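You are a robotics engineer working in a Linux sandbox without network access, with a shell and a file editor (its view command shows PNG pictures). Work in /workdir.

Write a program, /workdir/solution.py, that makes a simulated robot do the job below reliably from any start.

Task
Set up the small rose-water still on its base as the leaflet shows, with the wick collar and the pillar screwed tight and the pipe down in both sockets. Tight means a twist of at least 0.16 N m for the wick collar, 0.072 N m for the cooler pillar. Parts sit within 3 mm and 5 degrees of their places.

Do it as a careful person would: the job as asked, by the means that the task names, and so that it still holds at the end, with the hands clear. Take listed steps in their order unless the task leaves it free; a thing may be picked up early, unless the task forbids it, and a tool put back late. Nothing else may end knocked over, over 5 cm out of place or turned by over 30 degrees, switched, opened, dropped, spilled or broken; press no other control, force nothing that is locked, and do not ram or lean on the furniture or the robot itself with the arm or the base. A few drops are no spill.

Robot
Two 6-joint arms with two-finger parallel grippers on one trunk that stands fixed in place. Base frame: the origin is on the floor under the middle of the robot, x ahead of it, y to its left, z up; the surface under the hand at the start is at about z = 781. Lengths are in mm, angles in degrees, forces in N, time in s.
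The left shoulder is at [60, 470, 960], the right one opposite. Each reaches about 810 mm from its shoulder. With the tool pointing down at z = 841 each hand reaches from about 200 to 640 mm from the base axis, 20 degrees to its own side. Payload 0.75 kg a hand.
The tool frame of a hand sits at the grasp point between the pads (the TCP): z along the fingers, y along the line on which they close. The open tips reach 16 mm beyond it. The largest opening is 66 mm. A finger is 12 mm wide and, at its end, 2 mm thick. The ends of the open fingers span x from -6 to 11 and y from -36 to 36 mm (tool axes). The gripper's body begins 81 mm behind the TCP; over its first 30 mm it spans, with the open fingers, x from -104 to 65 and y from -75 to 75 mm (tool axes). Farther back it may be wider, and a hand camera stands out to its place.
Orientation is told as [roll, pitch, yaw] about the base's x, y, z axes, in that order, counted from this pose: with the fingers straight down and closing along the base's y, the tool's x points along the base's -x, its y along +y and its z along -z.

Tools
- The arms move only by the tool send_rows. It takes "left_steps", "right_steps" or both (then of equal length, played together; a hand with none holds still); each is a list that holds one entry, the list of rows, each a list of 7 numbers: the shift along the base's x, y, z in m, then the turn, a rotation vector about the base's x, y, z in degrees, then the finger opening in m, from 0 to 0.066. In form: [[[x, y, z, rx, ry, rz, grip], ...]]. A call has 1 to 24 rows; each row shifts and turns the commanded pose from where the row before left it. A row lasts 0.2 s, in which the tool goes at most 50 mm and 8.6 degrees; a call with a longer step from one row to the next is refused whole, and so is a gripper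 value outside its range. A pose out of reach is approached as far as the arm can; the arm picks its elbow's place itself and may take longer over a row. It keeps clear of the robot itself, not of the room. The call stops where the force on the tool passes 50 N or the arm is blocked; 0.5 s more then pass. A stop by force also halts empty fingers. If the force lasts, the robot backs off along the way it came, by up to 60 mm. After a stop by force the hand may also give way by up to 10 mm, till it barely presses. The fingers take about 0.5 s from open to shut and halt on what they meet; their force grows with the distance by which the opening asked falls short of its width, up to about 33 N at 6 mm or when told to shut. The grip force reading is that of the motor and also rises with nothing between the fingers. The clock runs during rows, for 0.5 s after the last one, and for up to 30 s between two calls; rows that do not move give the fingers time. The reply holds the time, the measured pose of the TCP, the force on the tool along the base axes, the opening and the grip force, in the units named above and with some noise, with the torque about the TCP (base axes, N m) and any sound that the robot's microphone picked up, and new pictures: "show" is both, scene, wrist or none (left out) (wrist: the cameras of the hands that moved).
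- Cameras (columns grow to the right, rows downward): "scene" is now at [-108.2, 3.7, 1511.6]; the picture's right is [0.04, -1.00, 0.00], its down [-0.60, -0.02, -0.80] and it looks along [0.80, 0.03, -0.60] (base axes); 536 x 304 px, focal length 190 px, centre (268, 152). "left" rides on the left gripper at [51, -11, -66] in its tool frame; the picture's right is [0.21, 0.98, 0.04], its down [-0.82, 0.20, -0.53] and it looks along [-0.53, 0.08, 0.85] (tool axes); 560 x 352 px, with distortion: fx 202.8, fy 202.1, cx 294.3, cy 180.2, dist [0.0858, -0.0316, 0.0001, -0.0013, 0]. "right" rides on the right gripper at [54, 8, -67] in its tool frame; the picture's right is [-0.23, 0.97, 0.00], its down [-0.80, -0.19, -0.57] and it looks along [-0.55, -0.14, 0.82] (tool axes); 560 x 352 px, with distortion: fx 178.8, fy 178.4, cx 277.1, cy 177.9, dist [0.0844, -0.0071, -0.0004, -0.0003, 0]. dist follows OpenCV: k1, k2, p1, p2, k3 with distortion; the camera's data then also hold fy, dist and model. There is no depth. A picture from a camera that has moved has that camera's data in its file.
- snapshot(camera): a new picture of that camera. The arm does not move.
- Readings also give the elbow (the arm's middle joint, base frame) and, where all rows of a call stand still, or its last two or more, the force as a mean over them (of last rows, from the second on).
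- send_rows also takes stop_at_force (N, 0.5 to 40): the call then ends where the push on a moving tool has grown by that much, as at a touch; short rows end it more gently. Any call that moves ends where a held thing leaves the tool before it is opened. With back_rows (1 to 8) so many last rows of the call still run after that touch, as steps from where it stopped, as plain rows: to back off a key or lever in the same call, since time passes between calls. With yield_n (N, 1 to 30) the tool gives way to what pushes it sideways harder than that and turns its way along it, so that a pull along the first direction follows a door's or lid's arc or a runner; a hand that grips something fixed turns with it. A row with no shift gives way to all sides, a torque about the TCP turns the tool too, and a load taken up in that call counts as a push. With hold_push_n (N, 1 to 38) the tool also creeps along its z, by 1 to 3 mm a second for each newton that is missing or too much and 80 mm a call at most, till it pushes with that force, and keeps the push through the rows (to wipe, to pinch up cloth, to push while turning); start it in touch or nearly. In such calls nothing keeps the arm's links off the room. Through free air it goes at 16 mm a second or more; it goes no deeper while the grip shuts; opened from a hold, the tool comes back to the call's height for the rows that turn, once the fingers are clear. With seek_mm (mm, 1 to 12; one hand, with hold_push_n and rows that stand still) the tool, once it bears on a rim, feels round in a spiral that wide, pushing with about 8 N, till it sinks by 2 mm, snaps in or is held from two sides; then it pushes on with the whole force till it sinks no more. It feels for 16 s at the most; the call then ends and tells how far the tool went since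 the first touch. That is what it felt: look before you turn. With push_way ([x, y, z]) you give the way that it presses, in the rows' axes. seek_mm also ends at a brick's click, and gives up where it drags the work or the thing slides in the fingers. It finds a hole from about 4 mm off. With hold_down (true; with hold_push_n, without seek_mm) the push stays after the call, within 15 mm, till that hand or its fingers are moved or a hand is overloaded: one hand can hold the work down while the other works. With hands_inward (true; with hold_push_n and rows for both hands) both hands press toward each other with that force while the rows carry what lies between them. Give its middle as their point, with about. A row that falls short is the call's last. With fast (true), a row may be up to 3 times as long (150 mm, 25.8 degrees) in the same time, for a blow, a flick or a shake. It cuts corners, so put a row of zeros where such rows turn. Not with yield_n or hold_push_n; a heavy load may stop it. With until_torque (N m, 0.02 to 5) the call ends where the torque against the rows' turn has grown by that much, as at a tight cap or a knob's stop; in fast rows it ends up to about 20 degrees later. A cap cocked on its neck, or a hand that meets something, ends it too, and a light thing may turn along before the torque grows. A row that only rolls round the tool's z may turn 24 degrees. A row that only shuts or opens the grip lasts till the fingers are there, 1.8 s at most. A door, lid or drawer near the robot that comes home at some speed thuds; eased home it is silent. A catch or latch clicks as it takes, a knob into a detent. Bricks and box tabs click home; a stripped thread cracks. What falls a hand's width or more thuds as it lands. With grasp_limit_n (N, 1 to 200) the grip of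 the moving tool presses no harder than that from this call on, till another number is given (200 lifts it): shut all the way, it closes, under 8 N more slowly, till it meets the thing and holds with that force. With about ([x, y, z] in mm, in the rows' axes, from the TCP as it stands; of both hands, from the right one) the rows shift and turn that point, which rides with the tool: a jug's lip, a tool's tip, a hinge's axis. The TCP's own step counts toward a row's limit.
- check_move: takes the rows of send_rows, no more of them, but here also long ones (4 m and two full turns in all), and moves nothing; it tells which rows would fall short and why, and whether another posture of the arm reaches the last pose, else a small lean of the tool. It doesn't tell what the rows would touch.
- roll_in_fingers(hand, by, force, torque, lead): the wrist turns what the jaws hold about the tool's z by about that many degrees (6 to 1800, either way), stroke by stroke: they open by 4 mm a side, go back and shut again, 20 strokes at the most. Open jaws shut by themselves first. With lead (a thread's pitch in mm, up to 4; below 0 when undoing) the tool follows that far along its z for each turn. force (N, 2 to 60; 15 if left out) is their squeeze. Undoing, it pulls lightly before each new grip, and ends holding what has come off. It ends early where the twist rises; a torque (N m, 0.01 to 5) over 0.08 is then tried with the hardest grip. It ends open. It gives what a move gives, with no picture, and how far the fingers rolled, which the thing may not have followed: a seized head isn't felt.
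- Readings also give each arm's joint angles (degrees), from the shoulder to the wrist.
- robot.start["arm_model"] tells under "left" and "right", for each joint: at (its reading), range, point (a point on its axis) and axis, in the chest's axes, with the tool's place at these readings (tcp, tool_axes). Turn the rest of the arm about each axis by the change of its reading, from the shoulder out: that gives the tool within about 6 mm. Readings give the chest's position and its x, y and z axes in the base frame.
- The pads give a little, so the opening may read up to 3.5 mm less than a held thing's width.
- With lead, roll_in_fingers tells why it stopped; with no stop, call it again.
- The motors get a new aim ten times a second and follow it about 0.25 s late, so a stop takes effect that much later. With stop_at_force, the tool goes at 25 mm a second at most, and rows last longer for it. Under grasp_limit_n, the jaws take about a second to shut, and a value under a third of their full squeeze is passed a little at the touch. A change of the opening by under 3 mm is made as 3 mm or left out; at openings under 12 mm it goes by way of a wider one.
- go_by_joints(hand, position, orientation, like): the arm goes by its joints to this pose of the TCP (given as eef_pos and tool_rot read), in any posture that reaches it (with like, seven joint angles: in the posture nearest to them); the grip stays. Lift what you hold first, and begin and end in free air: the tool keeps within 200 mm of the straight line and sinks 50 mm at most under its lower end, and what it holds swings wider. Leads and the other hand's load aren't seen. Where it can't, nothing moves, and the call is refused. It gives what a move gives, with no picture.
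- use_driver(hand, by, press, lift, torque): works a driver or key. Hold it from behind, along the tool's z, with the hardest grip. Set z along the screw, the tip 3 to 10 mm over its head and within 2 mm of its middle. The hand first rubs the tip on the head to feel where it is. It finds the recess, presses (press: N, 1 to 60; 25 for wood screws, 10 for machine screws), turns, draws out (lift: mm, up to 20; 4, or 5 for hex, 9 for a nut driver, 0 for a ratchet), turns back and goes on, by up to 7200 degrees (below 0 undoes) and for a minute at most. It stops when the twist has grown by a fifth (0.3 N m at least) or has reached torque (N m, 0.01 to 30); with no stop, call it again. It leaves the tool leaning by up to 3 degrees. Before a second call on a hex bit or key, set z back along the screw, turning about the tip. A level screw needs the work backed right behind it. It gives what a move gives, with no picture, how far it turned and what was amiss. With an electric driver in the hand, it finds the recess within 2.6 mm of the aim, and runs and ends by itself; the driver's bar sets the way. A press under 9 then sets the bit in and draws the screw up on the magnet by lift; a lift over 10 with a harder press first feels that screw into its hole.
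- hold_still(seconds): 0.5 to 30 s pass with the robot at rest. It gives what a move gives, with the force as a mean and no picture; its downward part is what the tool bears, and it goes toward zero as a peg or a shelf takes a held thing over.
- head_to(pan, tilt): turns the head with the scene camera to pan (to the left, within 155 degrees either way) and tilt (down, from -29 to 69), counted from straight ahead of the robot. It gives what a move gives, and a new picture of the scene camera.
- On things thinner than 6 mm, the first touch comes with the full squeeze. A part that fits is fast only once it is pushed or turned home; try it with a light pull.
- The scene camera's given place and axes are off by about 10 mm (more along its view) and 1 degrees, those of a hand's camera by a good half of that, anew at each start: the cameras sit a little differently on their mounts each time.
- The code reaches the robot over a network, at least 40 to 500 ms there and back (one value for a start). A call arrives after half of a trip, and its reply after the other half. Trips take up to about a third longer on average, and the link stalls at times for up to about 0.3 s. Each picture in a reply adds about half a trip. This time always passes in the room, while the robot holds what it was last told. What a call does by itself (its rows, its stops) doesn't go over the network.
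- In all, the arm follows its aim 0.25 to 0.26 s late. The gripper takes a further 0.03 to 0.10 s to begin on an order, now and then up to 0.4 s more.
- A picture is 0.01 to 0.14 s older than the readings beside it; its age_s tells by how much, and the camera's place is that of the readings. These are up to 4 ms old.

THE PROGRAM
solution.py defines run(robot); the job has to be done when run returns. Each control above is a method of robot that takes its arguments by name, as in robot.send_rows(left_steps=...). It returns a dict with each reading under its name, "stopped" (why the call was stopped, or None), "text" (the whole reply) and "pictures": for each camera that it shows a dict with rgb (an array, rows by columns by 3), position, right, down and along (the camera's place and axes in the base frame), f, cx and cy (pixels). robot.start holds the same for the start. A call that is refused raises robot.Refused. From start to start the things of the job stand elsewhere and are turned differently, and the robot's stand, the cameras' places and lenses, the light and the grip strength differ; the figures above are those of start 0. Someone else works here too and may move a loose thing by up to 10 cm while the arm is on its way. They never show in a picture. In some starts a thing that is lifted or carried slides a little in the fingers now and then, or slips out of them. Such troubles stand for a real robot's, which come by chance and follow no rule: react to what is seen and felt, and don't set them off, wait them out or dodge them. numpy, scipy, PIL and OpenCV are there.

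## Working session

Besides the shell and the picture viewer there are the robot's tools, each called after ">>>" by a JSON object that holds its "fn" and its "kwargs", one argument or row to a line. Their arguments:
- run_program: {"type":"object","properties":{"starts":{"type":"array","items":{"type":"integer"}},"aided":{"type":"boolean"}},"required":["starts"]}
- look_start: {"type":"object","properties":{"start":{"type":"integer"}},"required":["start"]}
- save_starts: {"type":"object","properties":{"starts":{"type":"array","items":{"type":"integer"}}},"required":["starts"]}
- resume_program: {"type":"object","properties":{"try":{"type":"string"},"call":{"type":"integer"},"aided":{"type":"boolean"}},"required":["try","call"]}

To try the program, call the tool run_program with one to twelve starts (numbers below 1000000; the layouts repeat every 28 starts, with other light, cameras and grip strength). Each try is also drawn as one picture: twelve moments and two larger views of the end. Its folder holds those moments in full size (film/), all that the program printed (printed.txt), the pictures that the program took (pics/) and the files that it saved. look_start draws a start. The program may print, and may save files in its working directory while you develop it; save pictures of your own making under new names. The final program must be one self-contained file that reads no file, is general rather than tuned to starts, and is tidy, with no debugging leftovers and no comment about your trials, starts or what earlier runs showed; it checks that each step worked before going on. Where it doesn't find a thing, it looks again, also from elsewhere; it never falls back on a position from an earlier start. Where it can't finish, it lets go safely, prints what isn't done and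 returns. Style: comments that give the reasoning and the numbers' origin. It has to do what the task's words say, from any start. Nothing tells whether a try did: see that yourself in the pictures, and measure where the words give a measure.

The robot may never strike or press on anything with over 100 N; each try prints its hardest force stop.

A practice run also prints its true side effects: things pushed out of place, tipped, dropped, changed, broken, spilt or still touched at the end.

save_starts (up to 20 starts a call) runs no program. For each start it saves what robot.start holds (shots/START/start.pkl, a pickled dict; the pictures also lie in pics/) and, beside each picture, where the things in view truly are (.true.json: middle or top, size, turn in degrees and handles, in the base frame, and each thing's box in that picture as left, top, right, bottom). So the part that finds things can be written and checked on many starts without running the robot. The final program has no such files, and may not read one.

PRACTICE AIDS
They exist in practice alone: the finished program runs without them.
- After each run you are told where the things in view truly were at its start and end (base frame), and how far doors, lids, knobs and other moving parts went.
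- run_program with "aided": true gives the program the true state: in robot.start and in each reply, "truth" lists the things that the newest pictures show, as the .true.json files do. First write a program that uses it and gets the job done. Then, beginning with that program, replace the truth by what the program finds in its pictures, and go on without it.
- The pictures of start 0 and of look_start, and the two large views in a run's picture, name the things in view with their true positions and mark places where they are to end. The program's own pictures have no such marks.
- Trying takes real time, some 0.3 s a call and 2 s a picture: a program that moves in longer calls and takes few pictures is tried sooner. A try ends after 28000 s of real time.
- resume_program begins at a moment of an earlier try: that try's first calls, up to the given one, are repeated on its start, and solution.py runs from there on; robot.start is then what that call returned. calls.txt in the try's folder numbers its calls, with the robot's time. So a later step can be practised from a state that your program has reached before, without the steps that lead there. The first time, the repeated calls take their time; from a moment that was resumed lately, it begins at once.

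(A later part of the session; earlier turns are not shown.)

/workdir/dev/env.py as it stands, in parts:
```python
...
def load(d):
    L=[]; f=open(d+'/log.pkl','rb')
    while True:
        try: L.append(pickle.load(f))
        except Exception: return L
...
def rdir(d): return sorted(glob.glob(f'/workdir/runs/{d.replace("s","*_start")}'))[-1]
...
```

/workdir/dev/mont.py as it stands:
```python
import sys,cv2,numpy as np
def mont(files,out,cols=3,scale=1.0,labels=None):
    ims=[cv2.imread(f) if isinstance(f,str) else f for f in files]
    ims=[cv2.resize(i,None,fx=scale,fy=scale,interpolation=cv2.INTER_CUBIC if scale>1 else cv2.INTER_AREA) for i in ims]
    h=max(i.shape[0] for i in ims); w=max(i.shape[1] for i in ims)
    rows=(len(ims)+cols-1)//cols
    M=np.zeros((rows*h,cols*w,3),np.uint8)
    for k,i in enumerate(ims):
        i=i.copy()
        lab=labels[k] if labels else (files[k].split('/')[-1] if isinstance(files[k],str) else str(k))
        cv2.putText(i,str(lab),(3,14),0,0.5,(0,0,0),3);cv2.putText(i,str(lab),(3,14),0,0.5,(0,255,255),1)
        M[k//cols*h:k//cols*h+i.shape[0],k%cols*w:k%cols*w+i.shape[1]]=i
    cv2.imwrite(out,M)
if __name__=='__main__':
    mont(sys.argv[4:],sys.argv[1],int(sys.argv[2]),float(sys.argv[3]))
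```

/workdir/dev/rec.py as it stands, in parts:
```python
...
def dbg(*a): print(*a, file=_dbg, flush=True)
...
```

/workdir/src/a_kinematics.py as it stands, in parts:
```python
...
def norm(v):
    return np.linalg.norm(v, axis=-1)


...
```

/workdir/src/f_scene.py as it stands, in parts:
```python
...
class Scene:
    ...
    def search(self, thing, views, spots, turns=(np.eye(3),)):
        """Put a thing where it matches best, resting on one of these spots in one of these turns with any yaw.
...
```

```bash
cd /workdir && cat src/b_rig.py; cat dev/ed.py; cat dev/mock.py
```

```text
# ======================================================================================
# Driving the arms
# ======================================================================================

FULL_OPENING = 66.0
PAD = np.array([2.5, 0.0, 16.0])      # the middle of the fingertips, in the tool frame


class Failure(Exception):
    """A step did not work out."""


class Arm:
    def __init__(self, rig, hand):
        self.rig, self.hand = rig, hand
        self.errors = np.zeros(len(ERROR_SPREAD))
        self.load, self.load_width = None, 0.0    # the thing in the fingers, and their gap on it
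        self.view = None               # the last picture of the hand's camera
        self.adrift = True             # whether `aim` is only a guess, as it is at first and after a stop
        self.update()
        self.aim = self.q              # the joint angles that the motors are told
        self.wanted = self.q           # where the joints are meant to be
        self.drag = np.full(6, 0.5)    # for the three big joints: 0 after a move down in angle, 1 after one up
        self.trim = np.zeros((2, 6))   # what the last moves have shown beyond lag(), for either way
        self.opening = FULL_OPENING

    def reading(self, name):
        return self.rig.reply[f"{self.hand}_{name}"]

    def update(self):
        self.q = read_joints(self.hand, self.rig.reply)
        self.tool = true_tool(self.hand, self.errors, self.q)

    @property
    def frame(self):
        return self.tool

    @property
    def hold(self):
        """The tool's pose in the frame of its load."""
        return inverse(self.load.frame) @ self.tool

    @property
    def pinch(self):
        """The point of its load that the pads have."""
        return self.hold[:3] @ [*PAD - 8 * UP, 1] / self.load.scale

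    def goes_with(self, other):
        return self is other

    @property
    def gap(self):
        return self.reading("finger_gap")

    @property
    def still_holds(self):
        return self.gap > 0.5 * self.load_width - 0.8

    @property
    def other(self):
        return next(arm for arm in self.rig.arms.values() if arm is not self)

    def joints_for(self, tool):
        return joints_for(self.hand, self.errors, tool)

    def lag(self, q):
        """Degrees by which the big joints stop beyond their aim, as measured. The shoulder's friction grows
        with the arm's lever: it is 3 degrees (30 mm) when a stretched arm rises."""
        lever = norm((forward(self.hand, q)[1] - shoulder(self.hand))[:2])
        falling, rising = self.trim + [[0.09, 0.0056 * lever, 0.55, 0, 0, 0], [-0.09, 0.0025 * (lever - 350), 0.15, 0, 0, 0]]
        return falling + self.drag * (rising - falling)

    def anchor(self, q):
        """Rows are relative; this absolute move tells where the commanded pose is."""
        goal = forward(self.hand, q)[2]
        angles = Rotation.from_matrix(goal[:3, :3] @ TOOL_DOWN).as_euler("xyz", degrees=True)
        self.rig.call("go_by_joints", hand=self.hand, position=goal[:3, 3].tolist(), orientation=angles.tolist(),
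                      like=np.insert(q, 2, 0).tolist())
        self.aim, self.wanted, self.adrift = q, self.q, False
        self.trim *= 0

    def aims(self, path):
        """Motor aims that lead the joints along a path."""
        # A tiny move is not worth turning the shoulder's friction round.
        rate = [12, 5 * (np.abs(path[:, 1] - self.wanted[1]).max() > 0.25 or self.drag[1] < 1), 5, 0, 0, 0]
        aims = []
        for q in path:
            self.drag = np.clip(self.drag + (q - self.wanted) * rate, 0, 1)
            self.wanted = q
            aims.append(q - self.lag(q))
        return aims

    def follow(self, path, focus, **options):
        """Whatever the point `focus` of the tool ends off its path goes into the trim for the next move."""
        self.rig.play({self: self.aims(path)}, **options)
        if focus is not None:
            shift = ((forward(self.hand, self.q)[2] - forward(self.hand, self.wanted)[2]) @ pose(focus))[:3, 3]
            jac = jacobian(self.hand, self.wanted, pose(focus))[:3]
            miss = np.linalg.solve(jac.T @ jac + 0.5 * np.eye(6), jac.T @ shift)
            self.trim = np.clip(self.trim + np.minimum([2 - 2 * self.drag, 2 * self.drag], 1) * miss, -1.5, 1.5)
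            self.wanted = self.wanted + miss

    def trace(self, tools, focus=None, **options):
        """Lead the tool through these poses, as nearly as the joints' ranges allow."""
        path = np.unwrap(np.vstack([self.wanted, self.joints_for(tools)]), period=360, axis=0)[1:].clip(*JOINT_RANGE)
        if norm(difference(true_tool(self.hand, self.errors, path), tools)).max() > 20:
            raise Failure(f"a move would leave the {self.hand} arm's reach")
        self.follow(path, focus, **options)

    def glide(self, goal, step=10, focus=PAD / 2):
        """Go straight to a pose, `step` mm to a row."""
        start = true_tool(self.hand, self.errors, self.wanted)
        way = difference(goal, start)
        share = np.linspace(0, 1, int(max(norm(way[:3]) / step, norm(way[3:]) / 4)) + 2)[1:, None]
        self.trace(pose(start[:3, 3] + share * way[:3], turn(share * way[3:]) @ start[:3, :3]), focus)

    def sweep(self, stations, speed=1.0):
        """Joint angles, one set to a row, straight from station to station, with a soft start and stop."""
        stations = np.vstack([self.wanted, stations])
        fine = np.vstack([np.linspace(a, b, 30) for a, b in zip(stations, stations[1:])])
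        steps = difference(*(forward(self.hand, part)[2] for part in (fine[1:], fine[:-1])))
        rows = np.cumsum(np.r_[0, np.maximum(norm(steps[:, :3]) / 40, norm(steps[:, 3:]) / 7.5) / speed + 1e-6])
        count = int(rows[-1]) + 3
        pace = np.minimum(np.minimum(np.arange(count), np.arange(count)[::-1]) + 1, 3)
        return np.array([np.interp(np.cumsum(pace) / pace.sum() * rows[-1], rows, joint) for joint in fine.T]).T

    def grip(self, opening, **options):
        self.opening = float(np.clip(opening, 0, FULL_OPENING))
        self.rig.play({self: [self.aim]}, rest=1, **options)


class Rig:
    def __init__(self, robot):
        self.robot, self.reply = robot, robot.start
        self.arms = {hand: Arm(self, hand) for hand in HANDS}

    def call(self, control, **arguments):
        try:
            self.reply = {**self.reply, "pictures": {}, "heard": "", **getattr(self.robot, control)(**arguments)}
        except self.robot.Refused as refusal:
            raise Failure(f"{control} was refused: {refusal}") from refusal
        for arm in self.arms.values():
            arm.update()
        return self.reply

    def views(self):
        views = [View(name, self.reply) for name in self.reply["pictures"]]
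        for view in views:
            if view.name in HANDS:
                view.tool, view.frame = view.placed(self.arms[view.name].errors)
                self.arms[view.name].view = view
        return views

    def snapshot(self, camera):
        self.call("snapshot", camera=camera)
        return self.views()[0]

    def play(self, paths, rest=0, show=None, **options):
        """Send lists of joint aims as rows; a shorter list waits at its end."""
        length = max(len(path) for path in paths.values()) + rest
        rows = {}
        for arm, path in paths.items():
            frames = forward(arm.hand, np.vstack([arm.aim, *path] + [path[-1]] * (length - len(path))))[2]
            rows[arm], arm.aim = difference(frames[1:], frames[:-1]), path[-1]
        # A row may span 50 mm and 8.6 degrees; longer ones are cut up.
        cuts = 1 + np.max([np.maximum(norm(r[:, :3]) / 49, norm(r[:, 3:]) / 8.5) for r in rows.values()], 0).astype(int)
        for arm, steps in rows.items():
            steps = np.repeat(steps / cuts[:, None], cuts, 0)
            rows[arm] = np.c_[steps[:, :3] / 1000, steps[:, 3:], np.full(len(steps), arm.opening / 1000)].tolist()
        for first in range(0, cuts.sum(), 24):
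            pictures = {"show": show} if show and first + 24 >= cuts.sum() else {}
            self.call("send_rows", **{arm.hand + "_steps": [rows[arm][first:first + 24]] for arm in rows},
                      **pictures, **options)
            for arm in paths:
                arm.adrift |= "out of reach" in self.reply["text"]
            if trouble := self.trouble():
                for arm in paths:
                    arm.aim, arm.wanted, arm.adrift = arm.q, arm.q, True
                raise Failure(trouble)

    def trouble(self):
        for arm in self.arms.values():
            if arm.load and not arm.still_holds:
                return f"the {arm.load.name} has slipped out of the fingers"
        # A wrist that lets go while it is twisted is also reported so, but it is short by degrees only.
        if "out of reach" in self.reply["text"] and "short by 0.0 mm" not in self.reply["text"]:
            return "a pose was out of reach"
        if "thud" in str(self.reply["heard"]):
            return "something was heard to fall"
        return self.reply["stopped"]
import glob
def sub(f,a,b,n=1):
    p=glob.glob(f'/workdir/src/{f}_*.py')[0]; s=open(p).read(); assert s.count(a)==n,(f,s.count(a),a[:70]); open(p,'w').write(s.replace(a,b))
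def span(f,a,z,b):
    """replace from the start of a up to the start of z (z=None: to the end)"""
    p=glob.glob(f'/workdir/src/{f}_*.py')[0]; s=open(p).read(); assert s.count(a)==1,(f,s.count(a),a[:70]); i=s.index(a); j=len(s) if z is None else s.index(z,i+1); open(p,'w').write(s[:i]+b+s[j:])
"""offline kinematic mock: python3 mock.py LAYOUT[:drop1,drop2[:seed]] ...  (runs /workdir/solution.py built with rec)"""
import sys,os,time,traceback
sys.path.insert(0,'/workdir/dev'); from tab import truth as layout
os.makedirs(f'/tmp/mock{os.getpid()}',exist_ok=True); os.chdir(f'/tmp/mock{os.getpid()}')
exec(compile(open('/workdir/solution.py').read(),'/workdir/solution.py','exec'))
EDG={}
def picture_edges(rgb): return EDG[int(rgb[0,0,0])+256*int(rgb[0,0,1])]
Arm.lag=lambda s,q: s.trim[0]+s.drag*(s.trim[1]-s.trim[0])
def make_scene(s):
    T=layout(s)
    for d in glob.glob(f'/workdir/runs/03*_start{s}/log.pkl')[:1]:
        f=open(d,'rb')
        for _ in range(12): T={**{t['name']:t for t in pickle.load(f)[2].get('truth',[])},**T}
    sc=Scene(); sc.things={n:tthing(n,T) for n in ('base',*SEATS)}; sc.scale=sc.things['base'].scale; sc.things['base'].frame=moved(sc.things['base'].frame,2*UP); sc.table=sc.things['base'].frame[2,3]
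    for n,g in (('still pot board',('pot','ring','head','burner','basket')),('still cooler board',('pillar','bottle','drum','pipe','collar'))):
        sc.boards.append(Slab(pose([*T[n]['centre'][:2],sc.table+22],about(2,T[n]['yaw'])),np.array(T[n]['size'][:2])/2) if n in T else Slab(pose([*np.mean([sc.things[k].middle[:2] for k in g],0),sc.table+22]),np.array([140,110])))
    sc.front=min(t.middle[0] for t in sc.things.values()); sc.clutter=np.zeros((1,3)); return sc
class Hand:
    def __init__(s,h): s.hand=h; s.frame=forward(h,PARKED)[2]; s.gap=66.; s.on=None; s.off=np.zeros(3)
    def goes_with(s,o): return s is o
class Mock:
    class Refused(Exception): pass
    def __init__(s,lay,drops,seed):
        s.sc=make_scene(lay); s.H={h:Hand(h) for h in HANDS}; s.t=0.; s.drops=drops; s.rng=np.random.default_rng(seed); s.wait=s.rng.integers(1,9); s.T={h:np.zeros(3) for h in HANDS}
        st=pickle.load(open(f'/workdir/shots/{lay}/start.pkl','rb')); s.pic=st['pictures']; s.br={h:View(h,st).bracket for h in HANDS}; s.start=s.reply()
    def reply(s,cams=(),stopped=None):
        r=dict(time_s=round(s.t,1),stopped=stopped,text='',pictures={})
        for h,a in s.H.items():
            r|={h+'_eef_pos':a.frame[:3,3].tolist(),h+'_tool_rot':Rotation.from_matrix(a.frame[:3,:3]@TOOL_DOWN).as_euler('xyz',degrees=True).tolist(),h+'_joint angles':np.insert(backward(h,a.frame),2,0).tolist(),h+'_finger_gap':round(a.gap,1),h+'_grip_force':0,h+'_contact_force':[0,0,0],h+'_ft_torque':s.T[h].tolist()}
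        for c in cams:
            F=s.H[c].frame@s.br[c]; k=len(EDG)%60000; rgb=np.zeros((352,560,3),np.uint8); rgb[0,0,:2]=k%256,k//256
            r['pictures'][c]=dict(s.pic[c],rgb=rgb,position=F[:3,3],right=F[:3,0],down=F[:3,1],along=F[:3,2]); v=View(c,r); ts=[Thing(t.name,t.frame,t.scale) for t in s.sc.things.values()]
            a=s.rng.uniform(0,7,900); P=[s.rng.uniform(0,[560,352],(900,2))]; N=[np.c_[np.cos(a),np.sin(a)]]
            for t in ts:
                l,n,w=visible_outline(t,v,[o for o in ts if o is not t]); m=(np.sin(l@[.2,.13,.3])<.7); P.append(v.pixels(t.at(l[m]))); N.append(n[m])
            P,N=np.vstack(P),np.vstack(N); P=np.vstack([P+d*N[:,::-1]*[1,-1] for d in(-1,0,1)]); EDG[k]=(P+s.rng.normal(0,.2,P.shape),np.tile(N,(3,1)),np.full(len(P),10.))
            if k>80: EDG[k-80]=None
        return r
    def snapshot(s,camera): return s.reply([camera])
    def head_to(s,**k): return s.reply()
    def go_by_joints(s,hand,position,orientation,like): s.H[hand].frame=pose(position,Rotation.from_euler('xyz',orientation,degrees=True).as_matrix()@TOOL_DOWN); return s.reply()
    def send_rows(s,show=None,grasp_limit_n=None,**steps):
        sc=s.sc; stopped=None
        for k,(rows,) in steps.items():
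            a=s.H[k[:-6]]; o=s.H['left' if a.hand=='right' else 'right']; assert 0<len(rows)<=24; s.T[a.hand]=np.zeros(3)
            for r in map(np.array,rows):
                assert norm(r[:3])<=.05 and norm(r[3:6])<=8.6 and 0<=r[6]<=.066; s.t+=.2
                t=a.on if a.on and a.on.name!='base' else None
                if t and t.carrier is a and SEATS[t.name].thread and norm(r[3:6])>3 and np.all(np.abs(np.subtract(sc.misfit(t.name),[0,SEATS[t.name].thread,0]))<[2,3,4]): t.ride_on(sc.things[SEATS[t.name].parent]); t.frame=sc.seat(t.name)@pose(SEATS[t.name].thread*UP)
                a.frame=pose(a.frame[:3,3]+1000*r[:3]-a.off,turn(r[3:6])@a.frame[:3,:3]); assert backward(a.hand,a.frame)[2]>12; a.off=np.zeros(3)
                if t and t.carrier is a and SEATS[t.name].thread and sc.misfit(t.name)[0]<3 and -15<sc.misfit(t.name)[1]<SEATS[t.name].thread: a.off=(SEATS[t.name].thread-sc.misfit(t.name)[1])*t.frame[:3,2]; a.frame=moved(a.frame,a.off)
                if t and SEATS[t.name].thread and sc.seated(t.name):
                    h=max(sc.misfit(t.name)[1]+r[3:6]@t.frame[:3,2]*SEATS[t.name].pitch/360,0); t.frame=sc.seat(t.name)@pose(h*UP); s.T[a.hand]=.3*t.frame[:3,2]*(h<1e-6)
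                if r[6]==0 and not a.on and a.gap>0:
                    g,a.gap=a.gap,0.
                    for t in sc.others(sc.things['base']) if s.t>40 else sc.others(None):
                        p=transform(inverse(a.frame),t.at(t.shape.skin)); p=p[(abs(p[:,0]-2.5)<5)&(abs(p[:,2]-6)<10)&(abs(p[:,1])<g/2+1)]
                        if len(p) and max(np.ptp(p[:,1]),4)>a.gap: a.gap=max(np.ptp(p[:,1]),4); a.on=t
                    if a.on and a.on.name=='collar' and sc.seated('collar') and not o.on: a.on=sc.things['burner']
                    if a.on and not(a.on.name!='base' and SEATS[a.on.name].thread and sc.seated(a.on.name)): a.on.ride_on(a)
                elif r[6]>0:
                    a.gap=1000*r[6]; t,a.on=a.on,None
                    if t and t.name=='base': t.ride_on(None); t.frame=pose([*t.frame[:2,3],sc.table],about(2,heading(t.frame[:3,0])))
                    if t and t.carrier is a:
                        t.ride_on(None); b,h,an=sc.misfit(t.name)
                        if o.on and o.on.goes_with(t): o.on=t; t.ride_on(o)
                        elif b<2.5 and h<SEATS[t.name].depth+2 and an<6: t.ride_on(sc.things[SEATS[t.name].parent]); t.frame=sc.seat(t.name)@pose(SEATS[t.name].thread*UP)
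            t=a.on
            if t and t.carrier is a and s.drops and t.name==s.drops[0] and norm(np.array(rows)[:,:3]).sum()>.02:
                s.wait-=2
                if s.wait<=0:
                    s.drops.pop(0); s.wait=s.rng.integers(1,9); a.on=None; a.gap=0.; t.ride_on(None); stopped='the held thing left the tool'; st=lying_turns(t.shape)
                    while True:
                        R=about(2,s.rng.uniform(0,360))@st[s.rng.integers(len(st))]; xy=s.rng.normal(t.middle[:2],80)[None]; p=sc.ground(xy,.6*t.shape.radius)[0]; e=t.scale*(t.shape.skin[::5]-t.shape.middle)@R.T; p=p-e[:,2].min()*UP
                        if xy[0,0]>sc.front and sc.ground(xy,.6*t.shape.radius)[0,2]==sc.ground(xy,-10)[0,2] and cKDTree(np.vstack([x.at(x.shape.skin[::3]) for x in sc.others(t) if x.name!='base'])).query(p+e)[0].min()>8: break
                    t.frame=pose(p,R)@pose(-t.scale*t.shape.middle); print('   DROP',t.name,p.round(),angle_between(R[:,2],UP).round())
        s.t+=.7; return s.reply([k[:-6] for k in steps] if show else (),stopped)
for arg in sys.argv[1:]:
    lay,drops,seed=(arg.split(':')+['','0'][arg.count(':'):])[:3]; t0=time.time(); _dbg=open(f'/tmp/mock_{arg}.txt','w'); print('##',arg)
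    def ex(job):
        job.scene=make_scene(int(lay))
        if os.environ.get('FROM'):
            for sc in (job.scene,m.sc):
                for n in list(SEATS)[:list(SEATS).index(os.environ['FROM'])]: sc.things[n].frame=sc.seat(n); sc.things[n].ride_on(sc.things[SEATS[n].parent])
            job.tight={n for n in ('collar','pillar') if sc.seated(n)}; job.burner_tried=True
        if os.environ.get('FLIP'): p=job.scene.things['pipe']; p.frame=p.frame@pose(rot=about(2,180))
        for a in job.arms: job.rig.snapshot(a.hand)
    Job.explore=ex; Rec.put=lambda *a:0
    try: m=Mock(int(lay),[d for d in drops.split(',') if d],int(seed)); run(m); print('  ',round(m.t),'sim s',round(time.time()-t0),'s',__import__('resource').getrusage(0).ru_maxrss//1024,'MB; not home:',[n for n in SEATS if not m.sc.seated(n) or m.sc.misfit(n)[1]>.1],flush=True)
    except Exception: print(''.join(traceback.format_exc().splitlines(True)[-8:]),flush=True)
```

```bash
cd /workdir && cat src/g_room.py; sed -n 34,62p src/f_scene.py
```

```text
# ======================================================================================
# Room for the arms
# ======================================================================================

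def ball_row(first, last, count):
    return np.linspace(first, last, count)


# The hand as balls (x, y, z, radius) in its tool frame: the fingers' rail, the small camera, the large
# one with its mount, and the wrist motor; then one finger by its edges and its core, with y counted from its pad.
HAND_BALLS = np.vstack([ball_row((x, -62, -90, 20), (x, 62, -90, 20), 6) for x in (-20, 10)]
                       + [ball_row((52, 0, -80, 21), (35, 0, -105, 25), 2),
                          ball_row((-90, 0, -119, 37), (-50, 0, -125, 30), 2),
                          ball_row((0, 0, -125, 42), (0, 0, -200, 45), 3)])
FINGER_BALLS = np.vstack([ball_row((2.5 + 2.5 * side, 1, 15, 1), (2 + 24 * side, y, -56, 5), 11)
                          for side in (-1, 1) for y in (10, 27)] + [ball_row((2.5, 6, -5, 3), (2, 18.5, -56, 10), 8)])
JOINT_LIMITS = np.array([[-70, -60, 21, -162, 15, -162], [110, 66.5, 165, 162, 120, 162]])    # plans leave room to correct


def within_limits(q):
    return ((q > JOINT_LIMITS[0]) & (q < JOINT_LIMITS[1])).all(-1)


def tool_balls(gap):
    return np.vstack([HAND_BALLS] + [(FINGER_BALLS + [0, gap / 2, 0, 0]) * [1, side, 1, 1] for side in (-1, 1)])


def arm_balls(arm, q, balls):
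    """Centres and radii of the forearm's balls and of these balls that ride on the tool."""
    elbow, wrist, _ = forward(arm.hand, q + arm.errors[:6])
    forearm = np.stack(np.linspace(elbow, wrist, 7), -2)
    return (np.concatenate([forearm, transform(true_tool(arm.hand, arm.errors, q), balls[:, :3])], -2),
            np.r_[np.full(7, 42.0), balls[:, 3]])


def ball_gap(first, second):
    """The least distance between two sets of balls; either may come in batches."""
    a, b = first[0].astype(np.float32), second[0].astype(np.float32)
    gaps = -2 * a @ np.swapaxes(b, -1, -2)
    gaps += (a * a).sum(-1)[..., None] + 1
    gaps += (b * b).sum(-1)[..., None, :]
    return (np.sqrt(gaps, out=gaps) - (first[1][:, None] + second[1]).astype(np.float32)).min((-1, -2))


def load_balls(thing, tool):
    points = transform(inverse(tool), thing.at(thing.shape.skin))
    points = points[np.unique(np.rint(points / 14), axis=0, return_index=True)[1]]
    return np.c_[points, np.full(len(points), 3.0)]


def hand_and_load(arm):
    return np.vstack([tool_balls(arm.gap)] + ([load_balls(arm.load, arm.tool)] if arm.load else []))


def inward(arm, tool):
    return unit((shoulder(arm.hand) - tool[:3, 3]) * [1, 1, 0])


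PARKED = np.array([0.0, -22, 100, 0, 85, 0])
CLUTTER_SIZE = 22.0       # how far a foreign thing is taken to reach beyond the landmarks on it


class Room:
    """What an arm has to keep clear of: the table with its boards, the things, the clutter, the other arm."""

    def __init__(self, scene, arm, taken=None, other_at=None):
        self.arm, self.load, self.table, self.slabs = arm, taken or arm.load, scene.table, scene.slabs()
        self.carried = [thing for thing in scene.others(None) if thing.goes_with(arm)]
        skins = [thing.at(thing.shape.skin) for thing in scene.others(None)
                 if thing not in self.carried and not thing.goes_with(taken)]
        centres, radii = arm_balls(arm.other, arm.other.q if other_at is None else other_at, tool_balls(arm.other.gap))
        self.other = centres[radii > 10], radii[radii > 10]
        self.trees = [(cKDTree(np.vstack(skins), balanced_tree=False, compact_nodes=False), 0.0),
                      (cKDTree(scene.clutter), CLUTTER_SIZE), (cKDTree(centres[radii <= 10]), 3.0)]
        corners = np.array([(slab.frame @ [*slab.half * (x, y), 0, 1])[:2]
                            for slab in self.slabs for x in (-1, 1) for y in (-1, 1)])
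        self.fence = ConvexHull(np.vstack([corners, corners * [0, 1]])).equations       # round the kit and the robot

    def distance(self, points, enough):
        return np.min([points[..., 2] - self.table] + [slab.distance(points) for slab in self.slabs]
                      + [tree.query(points, distance_upper_bound=enough + size)[0] - size for tree, size in self.trees], 0)

    def clearance(self, q, balls, enough=25.0):
        centres, radii = arm_balls(self.arm, q, balls)
        gaps = [(self.distance(centres[..., group, :], radii[group].max() + enough) - radii[group]).min(-1)
                for group in (radii <= 10, radii > 10)]
        # Beside and behind the kit stand baskets and bowls, some 80 mm high, that are too plain to give landmarks.
        # The hand's body keeps away from there, but as that is a guess, it never quite bars a pose.
        body = centres[..., radii > 10, :]
        outside = (body[..., :2] @ self.fence[:, :2].T + self.fence[:, 2]).max(-1)
        guess = (np.maximum(65 - outside, body[..., 2] - self.table - 80) - radii[radii > 10]).min(-1)
        gaps += [np.maximum(guess, 3 + guess / 50), ball_gap((centres, radii), self.other)]
        return np.minimum(np.min(gaps, 0), enough)

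    def route(self, goal):
        """Stations of a free way to a posture: straight if possible, else drawn back or lifted at either end.
        With them comes the share of the wanted margin that the way keeps."""
        arm = self.arm
        balls = np.vstack([tool_balls(max(arm.gap, arm.opening))] + [load_balls(thing, arm.tool) for thing in self.carried])
        ends = np.array([arm.wanted, goal])
        tools = true_tool(arm.hand, arm.errors, ends)
        # The margin is small at the ends, so that a hand can leave a tight spot. It grows to 25 mm on the way,
        # where the arm is fast and strays most.
        least = np.clip(self.clearance(ends, balls) - 1, [-np.inf, 0], 4)

        def retreats(q, tool):
            ways = np.array([UP, inward(arm, tool), -tool[:3, 2]])
            shifts = [(50, 0, 0), (10, 0, 70), (40, 60, 0), (110, 20, 0), (40, 0, 130), (80, 140, 0), (170, 70, 0),
                      (250, 100, 0)] @ ways
            return [q, *filter(within_limits, arm.joints_for(moved(tool, shifts))), np.r_[q[0], PARKED[1:]]]

        def spare(a, b):
            way = np.linspace(a, b, int(np.abs((b - a) * [1, 1, 1, .4, .4, .3]).max() / 0.4) + 2)
            away = [norm(difference(true_tool(arm.hand, arm.errors, way), tool) * [1, 1, 1, 2, 2, 2]) for tool in tools]
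            margin = np.minimum((least[:, None] + 0.2 * np.array(away)).min(0), 25)
            some = (margin < 18) | (np.arange(len(way)) % 4 == 0)
            gaps = self.clearance(way[some], balls) - margin[some]
            return 1 + (gaps / (1.5 + 0.8 * np.maximum(margin[some], 0))).min(initial=0)

        outs, ins = ([(q, spare(end, q)) for q in retreats(end, tool)] for end, tool in zip(ends, tools))
        ways = sorted(((np.array([arm.wanted, a, b, goal]), min(x, y)) for a, x in outs for b, y in ins),
                      key=lambda way: np.abs(np.diff(way[0], axis=0)).max(1).sum())
        best, most = None, 0.0
        for way, room in ways:
            if room > most + 0.04 and (room := min(room, spare(way[1], way[2]))) > most + 0.04:
                best, most = way[1:], room
        if most < 0.8: dbg("   route", round(most, 2), least.round(1))  # dbg
        if best is None:
            raise Failure(f"the {arm.hand} arm has no free way")
        return best, most


def spots_near(centre, reach, height):
    return np.insert(TABLE_GRID[norm(TABLE_GRID - centre[:2]) < reach], 2, height, axis=1)


def lying_turns(shape):
    """The turns in which a shape can lie: those in which its centre of mass is lower than in the turns nearby."""
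    tilt, roll = np.meshgrid(np.arange(0, 181, 3), [0] if shape.round else np.arange(0, 360, 10))
    rots = about(1, tilt.ravel()) @ about(2, roll.ravel())
    ups = rots[:, 2]
    areas = norm(np.cross(*np.swapaxes(np.diff(shape.triangles, axis=1), 0, 1)))
    corners = np.unique(shape.triangles.reshape(-1, 3), axis=0) - areas @ shape.triangles.mean(1) / areas.sum()
    heights = -(ups @ corners.T).min(1).round(3)
    nearby = cKDTree(ups).query_ball_point(ups, 0.12 if shape.round else 0.3, return_sorted=True)
    return [rots[k] for k, near in enumerate(nearby) if near[heights[near].argmin()] == k and ups[k, 2] < 0.99]


class Slab:
    """A board, or the plate of the base: the frame in the middle of its top, and half its length and width."""

    def __init__(self, frame, half):
        self.frame, self.half = frame, half

    def beyond(self, points):
        local = (points - self.frame[:3, 3]) @ self.frame[:3, :3]
        return np.concatenate([np.abs(local[..., :2]) - self.half, local[..., 2:]], -1)

    def distance(self, points):
```

```bash
cd /workdir && ls dev; cat dev/b3.py; cat dev/t12.py | head -50
```

```text
F10.pkl
__pycache__
an6.py
b1.py
b2.py
b3.py
b4.py
bias.py
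build.py
c1.py
cal2.py
calcheck.py
cam0.py
cases.pkl
ch.py
ch2.py
cl.py
cl2.py
dbg3.py
desc.sh
design.py
det0.py
det1.py
dt.py
e1.py
e_.py
ed.py
env.py
f1.py
f2.py
feas.py
feas2.py
feas3.py
feas4.py
feas5.py
fit2.py
fitkin.py
fitshape.py
fr.py
j2.pkl
j2.py
j2b.py
kin0.py
lag.py
m1.png
m2.png
mock.py
mont.py
o1.txt
o2.txt
out0.05.pkl
out0.1.pkl
out0.15.pkl
out0.6.pkl
pd.py
pics.py
plot.py
r1.py
rec.py
refs.pkl
res.py
seg.sh
sfm0.py
sh3.py
stiff.py
summ.py
t1.py
t10.py
t11.py
t12.py
t13.py
t1_.py
t2.py
t3.py
t4.py
t5.py
t6.py
t7.py
t8.py
t9.py
tab.py
tab.txt
tq.py
tr.py
tw.py
tw2.py
tw3.py
tw4.py
tw5.py
tw6.py
x1.py
x10.py
x11.py
x12.py
x2.py
x3.py
x4.py
x5.py
x6.py
x7.py
x8.py
x9.py
xl.py
from b2 import *
refs=pickle.load(open('refs.pkl','rb'))
PLAY=np.array([14, 4, 25, 3, 80, 180.])
def gripframe(arm):
    thing, across = arm.load, arm.tool[:3, 1]
    side = unit(np.cross(across, (thing.frame @ GRIPS[thing.name][0].frame)[:3, 2]))
    return pose(thing.at(arm.pinch), np.c_[side, across, np.cross(side, across)])
def slipped(grip, slips, frame):
    return grip @ pose(slips[..., :3], about(0, slips[..., 3]) @ about(1, slips[..., 4]) @ about(2, slips[..., 5])) @ inverse(grip) @ frame
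def find_load(scene, arm, views, N=40000):
    thing, before, grip = arm.load, arm.load.frame, gripframe(arm)
    slips = RANDOM.uniform(-1, 1, (N, 6)) * PLAY * np.where([1,0,1,0,1,1], RANDOM.uniform(0.1, 1, (N, 6)), 1)
    STEP=np.array([2.5, 1.5, 2.5, 1, 2.5, 5])
    for count, share in ((16, 2), (32, 1), (64, 0.5), (64, 0)):
        slips = slips[np.argsort(-likeness(thing, slipped(grip, slips, before), views, count))]
        slips = slips[np.sort(np.unique(np.rint(slips[:, 4:] / STEP[4:]), axis=0, return_index=True)[1])[:300]]
        if share: slips = np.repeat(slips, 20, 0); slips += RANDOM.normal(0, share, slips.shape) * STEP
    best, trials = -np.inf, 0
    starts = [before, *slipped(grip, slips[:20], before)]
    for k in range(70):
        thing.frame = starts[k] if k < len(starts) else slipped(gripframe(arm), RANDOM.normal(0, 0.6, 6) * STEP, thing.frame)
        r = fit(thing, views, [*STEP, 0], scene.others(thing), arm.pinch, gripframe(arm)[:3, :3], 2)
        if merit(*r) > best: best, frame, res, kk = merit(*r), thing.frame, r, k
        thing.frame = frame
    return res, kk//10
if __name__=='__main__':
  mag=float(sys.argv[1]); bad=0; T=0; ks=[]; out=[]
  for i,(g,ref) in enumerate(zip(cases,refs)):
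    if len(sys.argv)>2 and str(i) not in sys.argv[2:]: continue
    job,arm,pipe,views,fr=setup(g); RANDOM.bit_generator.advance(int(time.time())+int(mag*1e6)); pipe.frame=ref[1]
    pipe.frame=slipped(gripframe(arm),RANDOM.uniform(-1,1,6)*PLAY*[mag,.5,mag,.3,mag,mag],ref[1]); t0=time.time()
    r,k=(job.find_load(arm,views),0) if hasattr(job,'find_load') else find_load(job.scene,arm,views); T+=time.time()-t0; ks.append(k)
    e=norm(transform(pipe.frame-ref[1],SEATS['pipe'].tips)).max(); out.append((r,pipe.frame))
    if e>2.5:
        w=merit(*r)<merit(*ref[0]); bad+=w; t=g['truth']
        print(i,g['run'],'err',round(e,1),np.round(r,2),np.round(ref[0],2),'WORSE'*int(w),'yaw',wrap(2*(heading(pipe.frame[:3,0])-t['yaw'])).round()/2,'tilt',angle_between(pipe.frame[:3,2],UP).round(),t['tilt'],flush=True)
  print('bad',bad,'time',T/len(ks),np.bincount(ks)); pickle.dump(out,open(f'out{mag}.pkl','wb'))
# regression: review() on all recorded stock-takings. usage: t12.py k n (shard) | t12.py 045s60:981
from env import *
import env; env.dbg=lambda *a:0
jobs=[]
for d in sorted(glob.glob('/workdir/runs/0[4-9]*_start*')):
    if not os.path.exists(d+'/dbg.txt') or d<'/workdir/runs/041': continue
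    marks=[(l.split()[1],int(l.split()[-3]),l.split()[2]) for l in open(d+'/dbg.txt') if l.startswith('== ')]
    name=os.path.basename(d).replace('_start','s')
    jobs+=[(name,a,b,n) for (w,a,n),(w2,b,_) in zip(marks,marks[1:]) if w=='recover' and b-a>20 and w2 not in('recover','end')][:4]
if ':' in sys.argv[1]:
    jobs=[j for j in jobs if f'{j[0]}:{j[1]}' in sys.argv[1:]]
    if os.environ.get('V'): env.dbg=lambda *a: print(*a) if os.environ['V'] in [x for x in a if isinstance(x,str)] else 0
else: jobs=jobs[int(sys.argv[1])::int(sys.argv[2])]
ok=0; T0=time.time()
for name,a,b,step in jobs:
    L=load(rdir(name)); job=state(name,a); after=state(name,b); sc=job.scene; T=truths(L[:b+1]); t0=time.time()
    free=[x.hand for x in after.arms if not x.load]
    V=[v for v in views_of(name,max(a,b-23*len(free)),b,job,L) if v.name in free]; del L
    for n,t in sc.things.items():
        if t.carrier in job.arms and after.scene.things[n].carrier not in after.arms: t.ride_on(None); sc.lost.add(t)
    job.rig.reply=after.rig.reply; [x.update() for x in job.arms]
    was={n:t.middle for n,t in sc.things.items()}
    try: sc.review(V,job.arms,*[sc.things[step]][:sc.review.__code__.co_argcount-3])
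    except Failure as f: print(name,a,f); continue
    out=[]
    for n,t in sc.things.items():
        if t.root.carrier: continue
        c=np.array(T[TN[n]]['centre']); err=norm(t.middle-c); dt=abs(angle_between(t.frame[:3,2],UP)-T[TN[n]]['tilt'])
        if t in sc.lost:
            if c[2]>700: out.append(f"{n} LOST {c.astype(int)} t{T[TN[n]]['tilt']}")
        elif err>20 or dt>20: out.append(f"{n} FALSE {t.middle.astype(int)} true {c.astype(int)} dt {dt:.0f}")
        elif norm(was[n]-c)>25: ok+=1
    if out: print(f'{name}:{a}',len(V),'; '.join(out),round(time.time()-t0),flush=True)
print('cases',len(jobs),'refound',ok,'time',round(time.time()-T0))
```

```bash
cd /workdir && cat > dev/x13.py <<'E'
import glob,re,numpy as np,collections
S=collections.defaultdict(list)
for f in glob.glob('runs/04[1-5]_start*/dbg.txt'):
    L=open(f).read().splitlines()
    for i,l in enumerate(L):
        m=re.search(r'inhand (\w+) ([\d.]+) (\d+) \[(.*)\]',l)
        if m:
            sh=float(m[2]); first='inhand' not in L[i-1] or float(L[i-1].split()[L[i-1].split().index('inhand')+2])>0.33
            if first and sh<=0.33 and i+1<len(L) and 'inhand' in L[i+1]: continue
            S[m[1]].append((sh,int(m[3]),np.linalg.norm(np.array(m[4].split(),float))))
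for k,v in S.items():
    v=np.array(v); ok=v[:,0]>0.33
    print(k,len(v),'nofit',(~ok).sum(),'nofit&len>100',((~ok)&(v[:,1]>100)).sum(),'jump>4,6,8,12',[(int((ok&(v[:,2]>t)).sum())) for t in (4,6,8,12)],'len pct',np.percentile(v[:,1],[5,50]).round(),'share',np.percentile(v[:,0],[5,50]).round(2))
E
python3 dev/x13.py; grep -n "def joints_for" -A14 src/a_kinematics.py; grep -n "def difference" -A6 src/a_kinematics.py; grep -n "focus" src/c_camera.py; grep -n "^PIPE\|^EYE" src/d_shapes.py
```

```text
burner 501 nofit 7 nofit&len>100 7 jump>4,6,8,12 [11, 8, 4, 0] len pct [198. 481.] share [0.38 0.54]
collar 119 nofit 0 nofit&len>100 0 jump>4,6,8,12 [1, 1, 0, 0] len pct [218. 281.] share [0.45 0.56]
ring 136 nofit 0 nofit&len>100 0 jump>4,6,8,12 [14, 5, 4, 1] len pct [105. 512.] share [0.66 0.84]
pot 131 nofit 0 nofit&len>100 0 jump>4,6,8,12 [5, 3, 2, 0] len pct [334. 781.] share [0.6  0.73]
basket 109 nofit 0 nofit&len>100 0 jump>4,6,8,12 [1, 0, 0, 0] len pct [594. 675.] share [0.61 0.69]
head 108 nofit 0 nofit&len>100 0 jump>4,6,8,12 [2, 2, 1, 0] len pct [217. 424.] share [0.58 0.72]
pillar 124 nofit 0 nofit&len>100 0 jump>4,6,8,12 [4, 0, 0, 0] len pct [185. 282.] share [0.69 0.87]
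bottle 126 nofit 0 nofit&len>100 0 jump>4,6,8,12 [2, 0, 0, 0] len pct [376. 407.] share [0.56 0.67]
funnel 103 nofit 0 nofit&len>100 0 jump>4,6,8,12 [1, 0, 0, 0] len pct [315. 447.] share [0.64 0.77]
drum 136 nofit 1 nofit&len>100 1 jump>4,6,8,12 [4, 1, 1, 1] len pct [672. 890.] share [0.51 0.67]
pipe 203 nofit 18 nofit&len>100 18 jump>4,6,8,12 [20, 14, 8, 6] len pct [153. 254.] share [0.2  0.58]
138:def joints_for(hand, errors, tool):
139-    return backward(hand, inverse(mounting(hand, errors)) @ tool) - errors[:6]
140-
141-
142-def difference(a, b):
143-    """Shift and turn (base axes) that lead from pose b to pose a."""
144-    return np.concatenate([a[..., :3, 3] - b[..., :3, 3],
145-                           turn_vector(a[..., :3, :3] @ np.swapaxes(b[..., :3, :3], -1, -2))], -1)
146-
147-
148-def jacobian(hand, q, focus=np.eye(4)):
149-    """Shift and turn of the tool, or of a frame on it, for one degree of each joint."""
150-    return difference(forward(hand, q + 0.01 * np.eye(6))[2] @ focus, forward(hand, q)[2] @ focus).T / 0.01
151-
152-
142:def difference(a, b):
143-    """Shift and turn (base axes) that lead from pose b to pose a."""
144-    return np.concatenate([a[..., :3, 3] - b[..., :3, 3],
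145-                           turn_vector(a[..., :3, :3] @ np.swapaxes(b[..., :3, :3], -1, -2))], -1)
146-
147-
148-def jacobian(hand, q, focus=np.eye(4)):
23:        self.focus = None       # if set, only what is near these points counts as seen
70:        if self.focus is not None:
71:            ahead &= norm(points[..., None, :] - self.focus).min(-1) < 42
104:EYE = np.array([0.0, 56.2, 27.3])      # the lower mouth of the drum's eye
105:PIPE_HALF_SPAN, PIPE_HEIGHT, PIPE_STEP = 81.8, 74.0, 26.0
```

```bash
cd /workdir && cat dev/rec.py; cat dev/b2.py | head -30; grep -n "stall" -B6 -A6 runs/045_start72/dbg.txt | cut -c1-150 | head -50
```

```text
# ---- dev only: recorder
import pickle, time, sys, os, glob
np.set_printoptions(linewidth=200, suppress=True, precision=2)
exec(open('/workdir/dev/tr.py').read())
class Rec:
    def __init__(s, robot):
        s.r = robot; s.start = robot.start; s.Refused = robot.Refused
        s.f = open('log.pkl', 'wb'); s.n = 0; s.put('start', {}, robot.start)
        s.truth = {}; s.see(robot.start)
    def see(s, r):
        for t in r.get('truth') or []: s.truth[t['name']] = t
        if r.get('heard'): dbg('SOUND', s.n, r['heard'])
    def put(s, name, a, r):
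        pickle.dump((name, a, r), s.f); s.f.flush()
    def __getattr__(s, name):
        def f(**a):
            r = getattr(s.r, name)(**a); s.n += 1; s.put(name, a, r); s.see(r); return r
        return f
_dbg = open('dbg.txt', 'w')
def dbg(*a): print(*a, file=_dbg, flush=True)
def keep(job, views, errors, landmarks, sightings):
    pickle.dump((errors, landmarks, sightings, [v.frame for v in views]), open('cal2.pkl', 'wb')); dbg('sightings', sightings.astype(int))
def truth(job, arm, thing=None):
    T = job.rig.robot.truth
    if not T: return
    thing = thing or arm.load
    dbg('     TRUE', job.rig.robot.n, true_off(thing.name, T))
def mark(job, what, name):
    pickle.dump(pack(job), open(f'st_{job.rig.robot.n:04d}.pkl', 'wb')); dbg('==', what, name, 'call', job.rig.robot.n, 't', job.rig.reply['time_s'])
def report(job):
    mark(job, 'end', ''); r = job.rig.robot
    if r.truth:
        r.snapshot(camera='scene')
        for n in SEATS: dbg('FINAL', true_off(n, r.truth))
def _explore(job, plain=Job.explore):
    r = job.rig.robot
    if r.start['time_s'] < 1: return plain(job)
    for f in sorted(glob.glob('/workdir/runs/*/st_*.pkl'))[::-1]:
        S = pickle.load(open(f, 'rb'))
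        if abs(S['t'] - r.start['time_s']) < 20 and all(norm(np.array(S['p'][h]) - r.start[h + '_eef_pos']) < 8 for h in HANDS) and S['start'] == os.getcwd().split('start')[-1]: break
    else: raise Exception('no state')
    dbg('resumed', f); unpack(job, S); r.n = int(f[-8:-4]); r.truth = {**S['truth'], **r.truth} if r.truth or 'truth' in r.start else {}
    for a in job.arms: job.rig.snapshot(a.hand)
Job.explore = _explore
from env import *
import env; env.dbg=lambda *a: 0
cases=pickle.load(open('cases.pkl','rb'))
def setup(g):
    job=state(g['run'],g['c0']); job.rig.reply=g['st']; [a.update() for a in job.arms]; sc=job.scene
    arm=job.rig.arms[g['hand']]; pipe=sc.things['pipe']; base=sc.things['base']; t=g['truth']; sc.lost=set()
    errs={a.hand:a.errors for a in job.arms}; views=[]
    dirs=about(2,np.arange(0,360,10))[:,:,0]
    fr=pose(t['centre'],turn(dirs*t['tilt'])@about(2,t['yaw']))@pose(-pipe.scale*pipe.shape.middle)
    pipe.frame=fr[0]; pipe.ride_on(arm); arm.load=pipe
    for k,st in g['views']:
        v=mkview(k,st,errs); b=base.frame
        with suppress(Failure): job.check(base,v)
        for w in views: w.frame=base.frame@inverse(b)@w.frame
        views.append(v)
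    return job,arm,pipe,views,fr
if __name__=='__main__':
  refs=[]
  for g in cases:
    job,arm,pipe,views,fr=setup(g); best=None
    fr=moved(fr[:,None],RANDOM.uniform(-4,4,(60,3))).reshape(-1,4,4)
    for f in likeliest(pipe,fr,views,64,4):
        pipe.frame=f; r=fit(pipe,views,[3,3,3,3,3,3,0],job.scene.others(pipe))
        if best is None or merit(*r)>merit(*best[0]): best=r,pipe.frame
    pipe.frame=best[1]; t=g['truth']; refs.append(best)
    print(len(refs)-1,g['run'],g['calls'][0],round(best[0][0],2),round(best[0][1]),(pipe.middle-t['centre']).round(),'yaw',wrap(heading(pipe.frame[:3,0])-t['yaw']).round(1),'tilt',angle_between(pipe.frame[:3,2],UP).round(),t['tilt'],'axis',angle_between(arm.hold[:3,2],np.array([1.,0,0])).round(),flush=True)
  pickle.dump(refs,open('refs.pkl','wb'))
316-   down [0.1 2.2] [-9.5, -7.3, -1.6]
317-pot 19.2 [('left', 57, 50)]
318-   check pot 0.7 850 [-0.6  1.1 -1.1  0.   0.1 -0. ]
319-   check pot 0.68 810 [-0.2  0.4  0.2  0.1  0.   0. ]
320-   approach [ 0.4 -0.5 -0.1  0.3  0.1  0.2] [-9.3, 11.2, 3.1]
321-   grip 57.8 56.9 33.0
322:FAIL stall
323:FAIL stall
324-   inhand pot 0.7 612 [-3.8 -1.1  4.1  0.4 -4.1 -0.5]
325-   vantage [0. 0. 0.] 0.0 0.0
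326-FAIL pot stopped in row 4 (left hand): the arm was blocked; the commanded pose is now the measured one 395
327-== recover pot call 395 t 687.0
328-   inhand pot 0.75 621 [-0.6  0.3  0.6  0.1 -0.5  0.3]
329-   review base 0.72 9296 [ 0.4 -0.5  0.2  0.   0.   0.1]
```

```bash
cd /workdir/dev && cat > x14.py <<'E'
from env import *
L=load(rdir('045s72'))
for i in range(384,398):
    n,a,r=L[i]
    rows=np.array(a.get('left_steps',[[[0]*7]])[0])
    print(i,n,len(rows),(rows[:,:3].sum(0)*1000).round(),r.get('left_eef_pos'),r.get('left_tool_rot'),r.get('left_joint angles'),r.get('left_contact_force'))
E
python3 x14.py; grep -n "def pack" -A22 tr.py
```

```text
384 send_rows 4 [  6.  -3. -10.] [518.2, -20.6, 904.6] [-4.0, -49.3, -26.1] [51.4, 42.4, 0.0, 68.5, -36.3, 26.1, 50.2] [-8.5, 11.1, 2.3]
385 send_rows 2 [ 4. -2. -6.] [521.8, -22.5, 897.6] [-3.9, -49.3, -26.1] [51.2, 43.7, 0.0, 67.3, -36.3, 25.9, 50.1] [-8.4, 10.3, 1.4]
386 send_rows 2 [ 2. -2. -4.] [524.1, -24.3, 894.5] [-4.0, -49.4, -26.2] [51.1, 44.6, 0.0, 66.3, -36.1, 25.8, 49.8] [-9.0, 11.0, 2.3]
387 send_rows 1 [ 1. -1. -3.] [525.9, -25.6, 891.3] [-4.0, -49.3, -26.1] [51.1, 45.3, 0.0, 65.6, -36.1, 25.8, 49.8] [-9.3, 11.2, 3.1]
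388 send_rows 2 [0. 0. 0.] [526.4, -25.6, 891.3] [-4.0, -49.5, -25.8] [51.1, 45.4, 0.0, 65.6, -36.6, 25.8, 50.5] [-6.5, 9.8, 2.5]
389 send_rows 9 [-3. -2. 68.] [523.0, -22.5, 894.6] [-2.3, -46.3, -26.8] [51.2, 45.3, 0.0, 63.4, -30.9, 30.7, 44.4] [3.3, -3.8, -16.5]
390 send_rows 13 [-46.  20.  -8.] [480.7, -4.1, 891.8] [-2.2, -46.0, -26.4] [53.8, 37.6, 0.0, 78.3, -41.1, 26.7, 57.4] [19.7, -25.5, -15.0]
391 send_rows 11 [0. 0. 0.] [480.6, -4.0, 891.8] [-2.2, -46.0, -26.4] [53.8, 37.6, 0.0, 78.3, -41.1, 26.7, 57.4] [18.8, -24.0, -14.4]
392 send_rows 13 [-32.  38.  -5.] [446.6, 33.9, 890.9] [-1.2, -45.7, -27.1] [54.6, 29.2, 0.0, 93.6, -52.6, 23.1, 70.1] [16.7, -22.8, -18.1]
393 send_rows 11 [0. 0. 0.] [446.5, 34.0, 890.9] [-1.2, -45.8, -27.1] [54.6, 29.2, 0.0, 93.6, -52.7, 23.0, 70.1] [16.4, -24.0, -18.0]
394 snapshot 1 [0 0 0] None None None None
395 send_rows 10 [103.  75.  56.] [446.8, 37.3, 894.1] [0.6, -42.9, -28.0] [54.4, 29.1, 0.0, 91.5, -44.1, 26.7, 61.0] [0.8, -1.1, -2.4]
396 send_rows 9 [ 2. -2. 69.] [445.3, 35.5, 924.5] [1.1, -42.4, -29.1] [54.5, 26.5, 0.0, 89.2, -37.1, 30.5, 52.5] [2.3, -1.1, -14.3]
397 snapshot 1 [0 0 0] None None None None
17:def pack(job):
18-    rig,sc=job.rig,job.scene; nm=lambda c: c and (c.name if isinstance(c,Thing) else c.hand)
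19-    S=dict(t=rig.reply['time_s'],p={h:rig.reply[h+'_eef_pos'] for h in HANDS},start=os.getcwd().split('start')[-1],truth=rig.robot.truth,reply={k:v for k,v in rig.reply.items() if k!='pictures'},
20-      scene={k:v for k,v in sc.__dict__.items() if k not in('things','lost','boards')},things={n:(t.frame,t.scale,nm(t.carrier)) for n,t in sc.things.items()},lost=[t.name for t in sc.lost],boards=[(b.frame,b.half) for b in sc.boards],
21-      job={k:v for k,v in job.__dict__.items() if k not in('rig','scene','arms','doubted')},rng=RANDOM.bit_generator.state)
22-    for h,a in rig.arms.items(): S[h]={k:(nm(v) if k=='load' else v) for k,v in a.__dict__.items() if k not in('rig','view')}
23-    return S
24-def unpack(job,S):
25-    rig,sc=job.rig,job.scene; sc.__dict__.update(S['scene']); job.__dict__.update(S['job']); sc.things={n:Thing(n,*v[:2]) for n,v in S['things'].items()}
26-    sc.lost={sc.things[n] for n in S['lost']}; sc.boards=[Slab(*b) for b in S['boards']]; RANDOM.bit_generator.state=S['rng']
27-    for h,a in rig.arms.items(): a.__dict__.update(S[h]); a.load=sc.things.get(a.load)
28-    for n,t in sc.things.items(): t.ride_on({**sc.things,**rig.arms}.get(S['things'][n][2]))
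```

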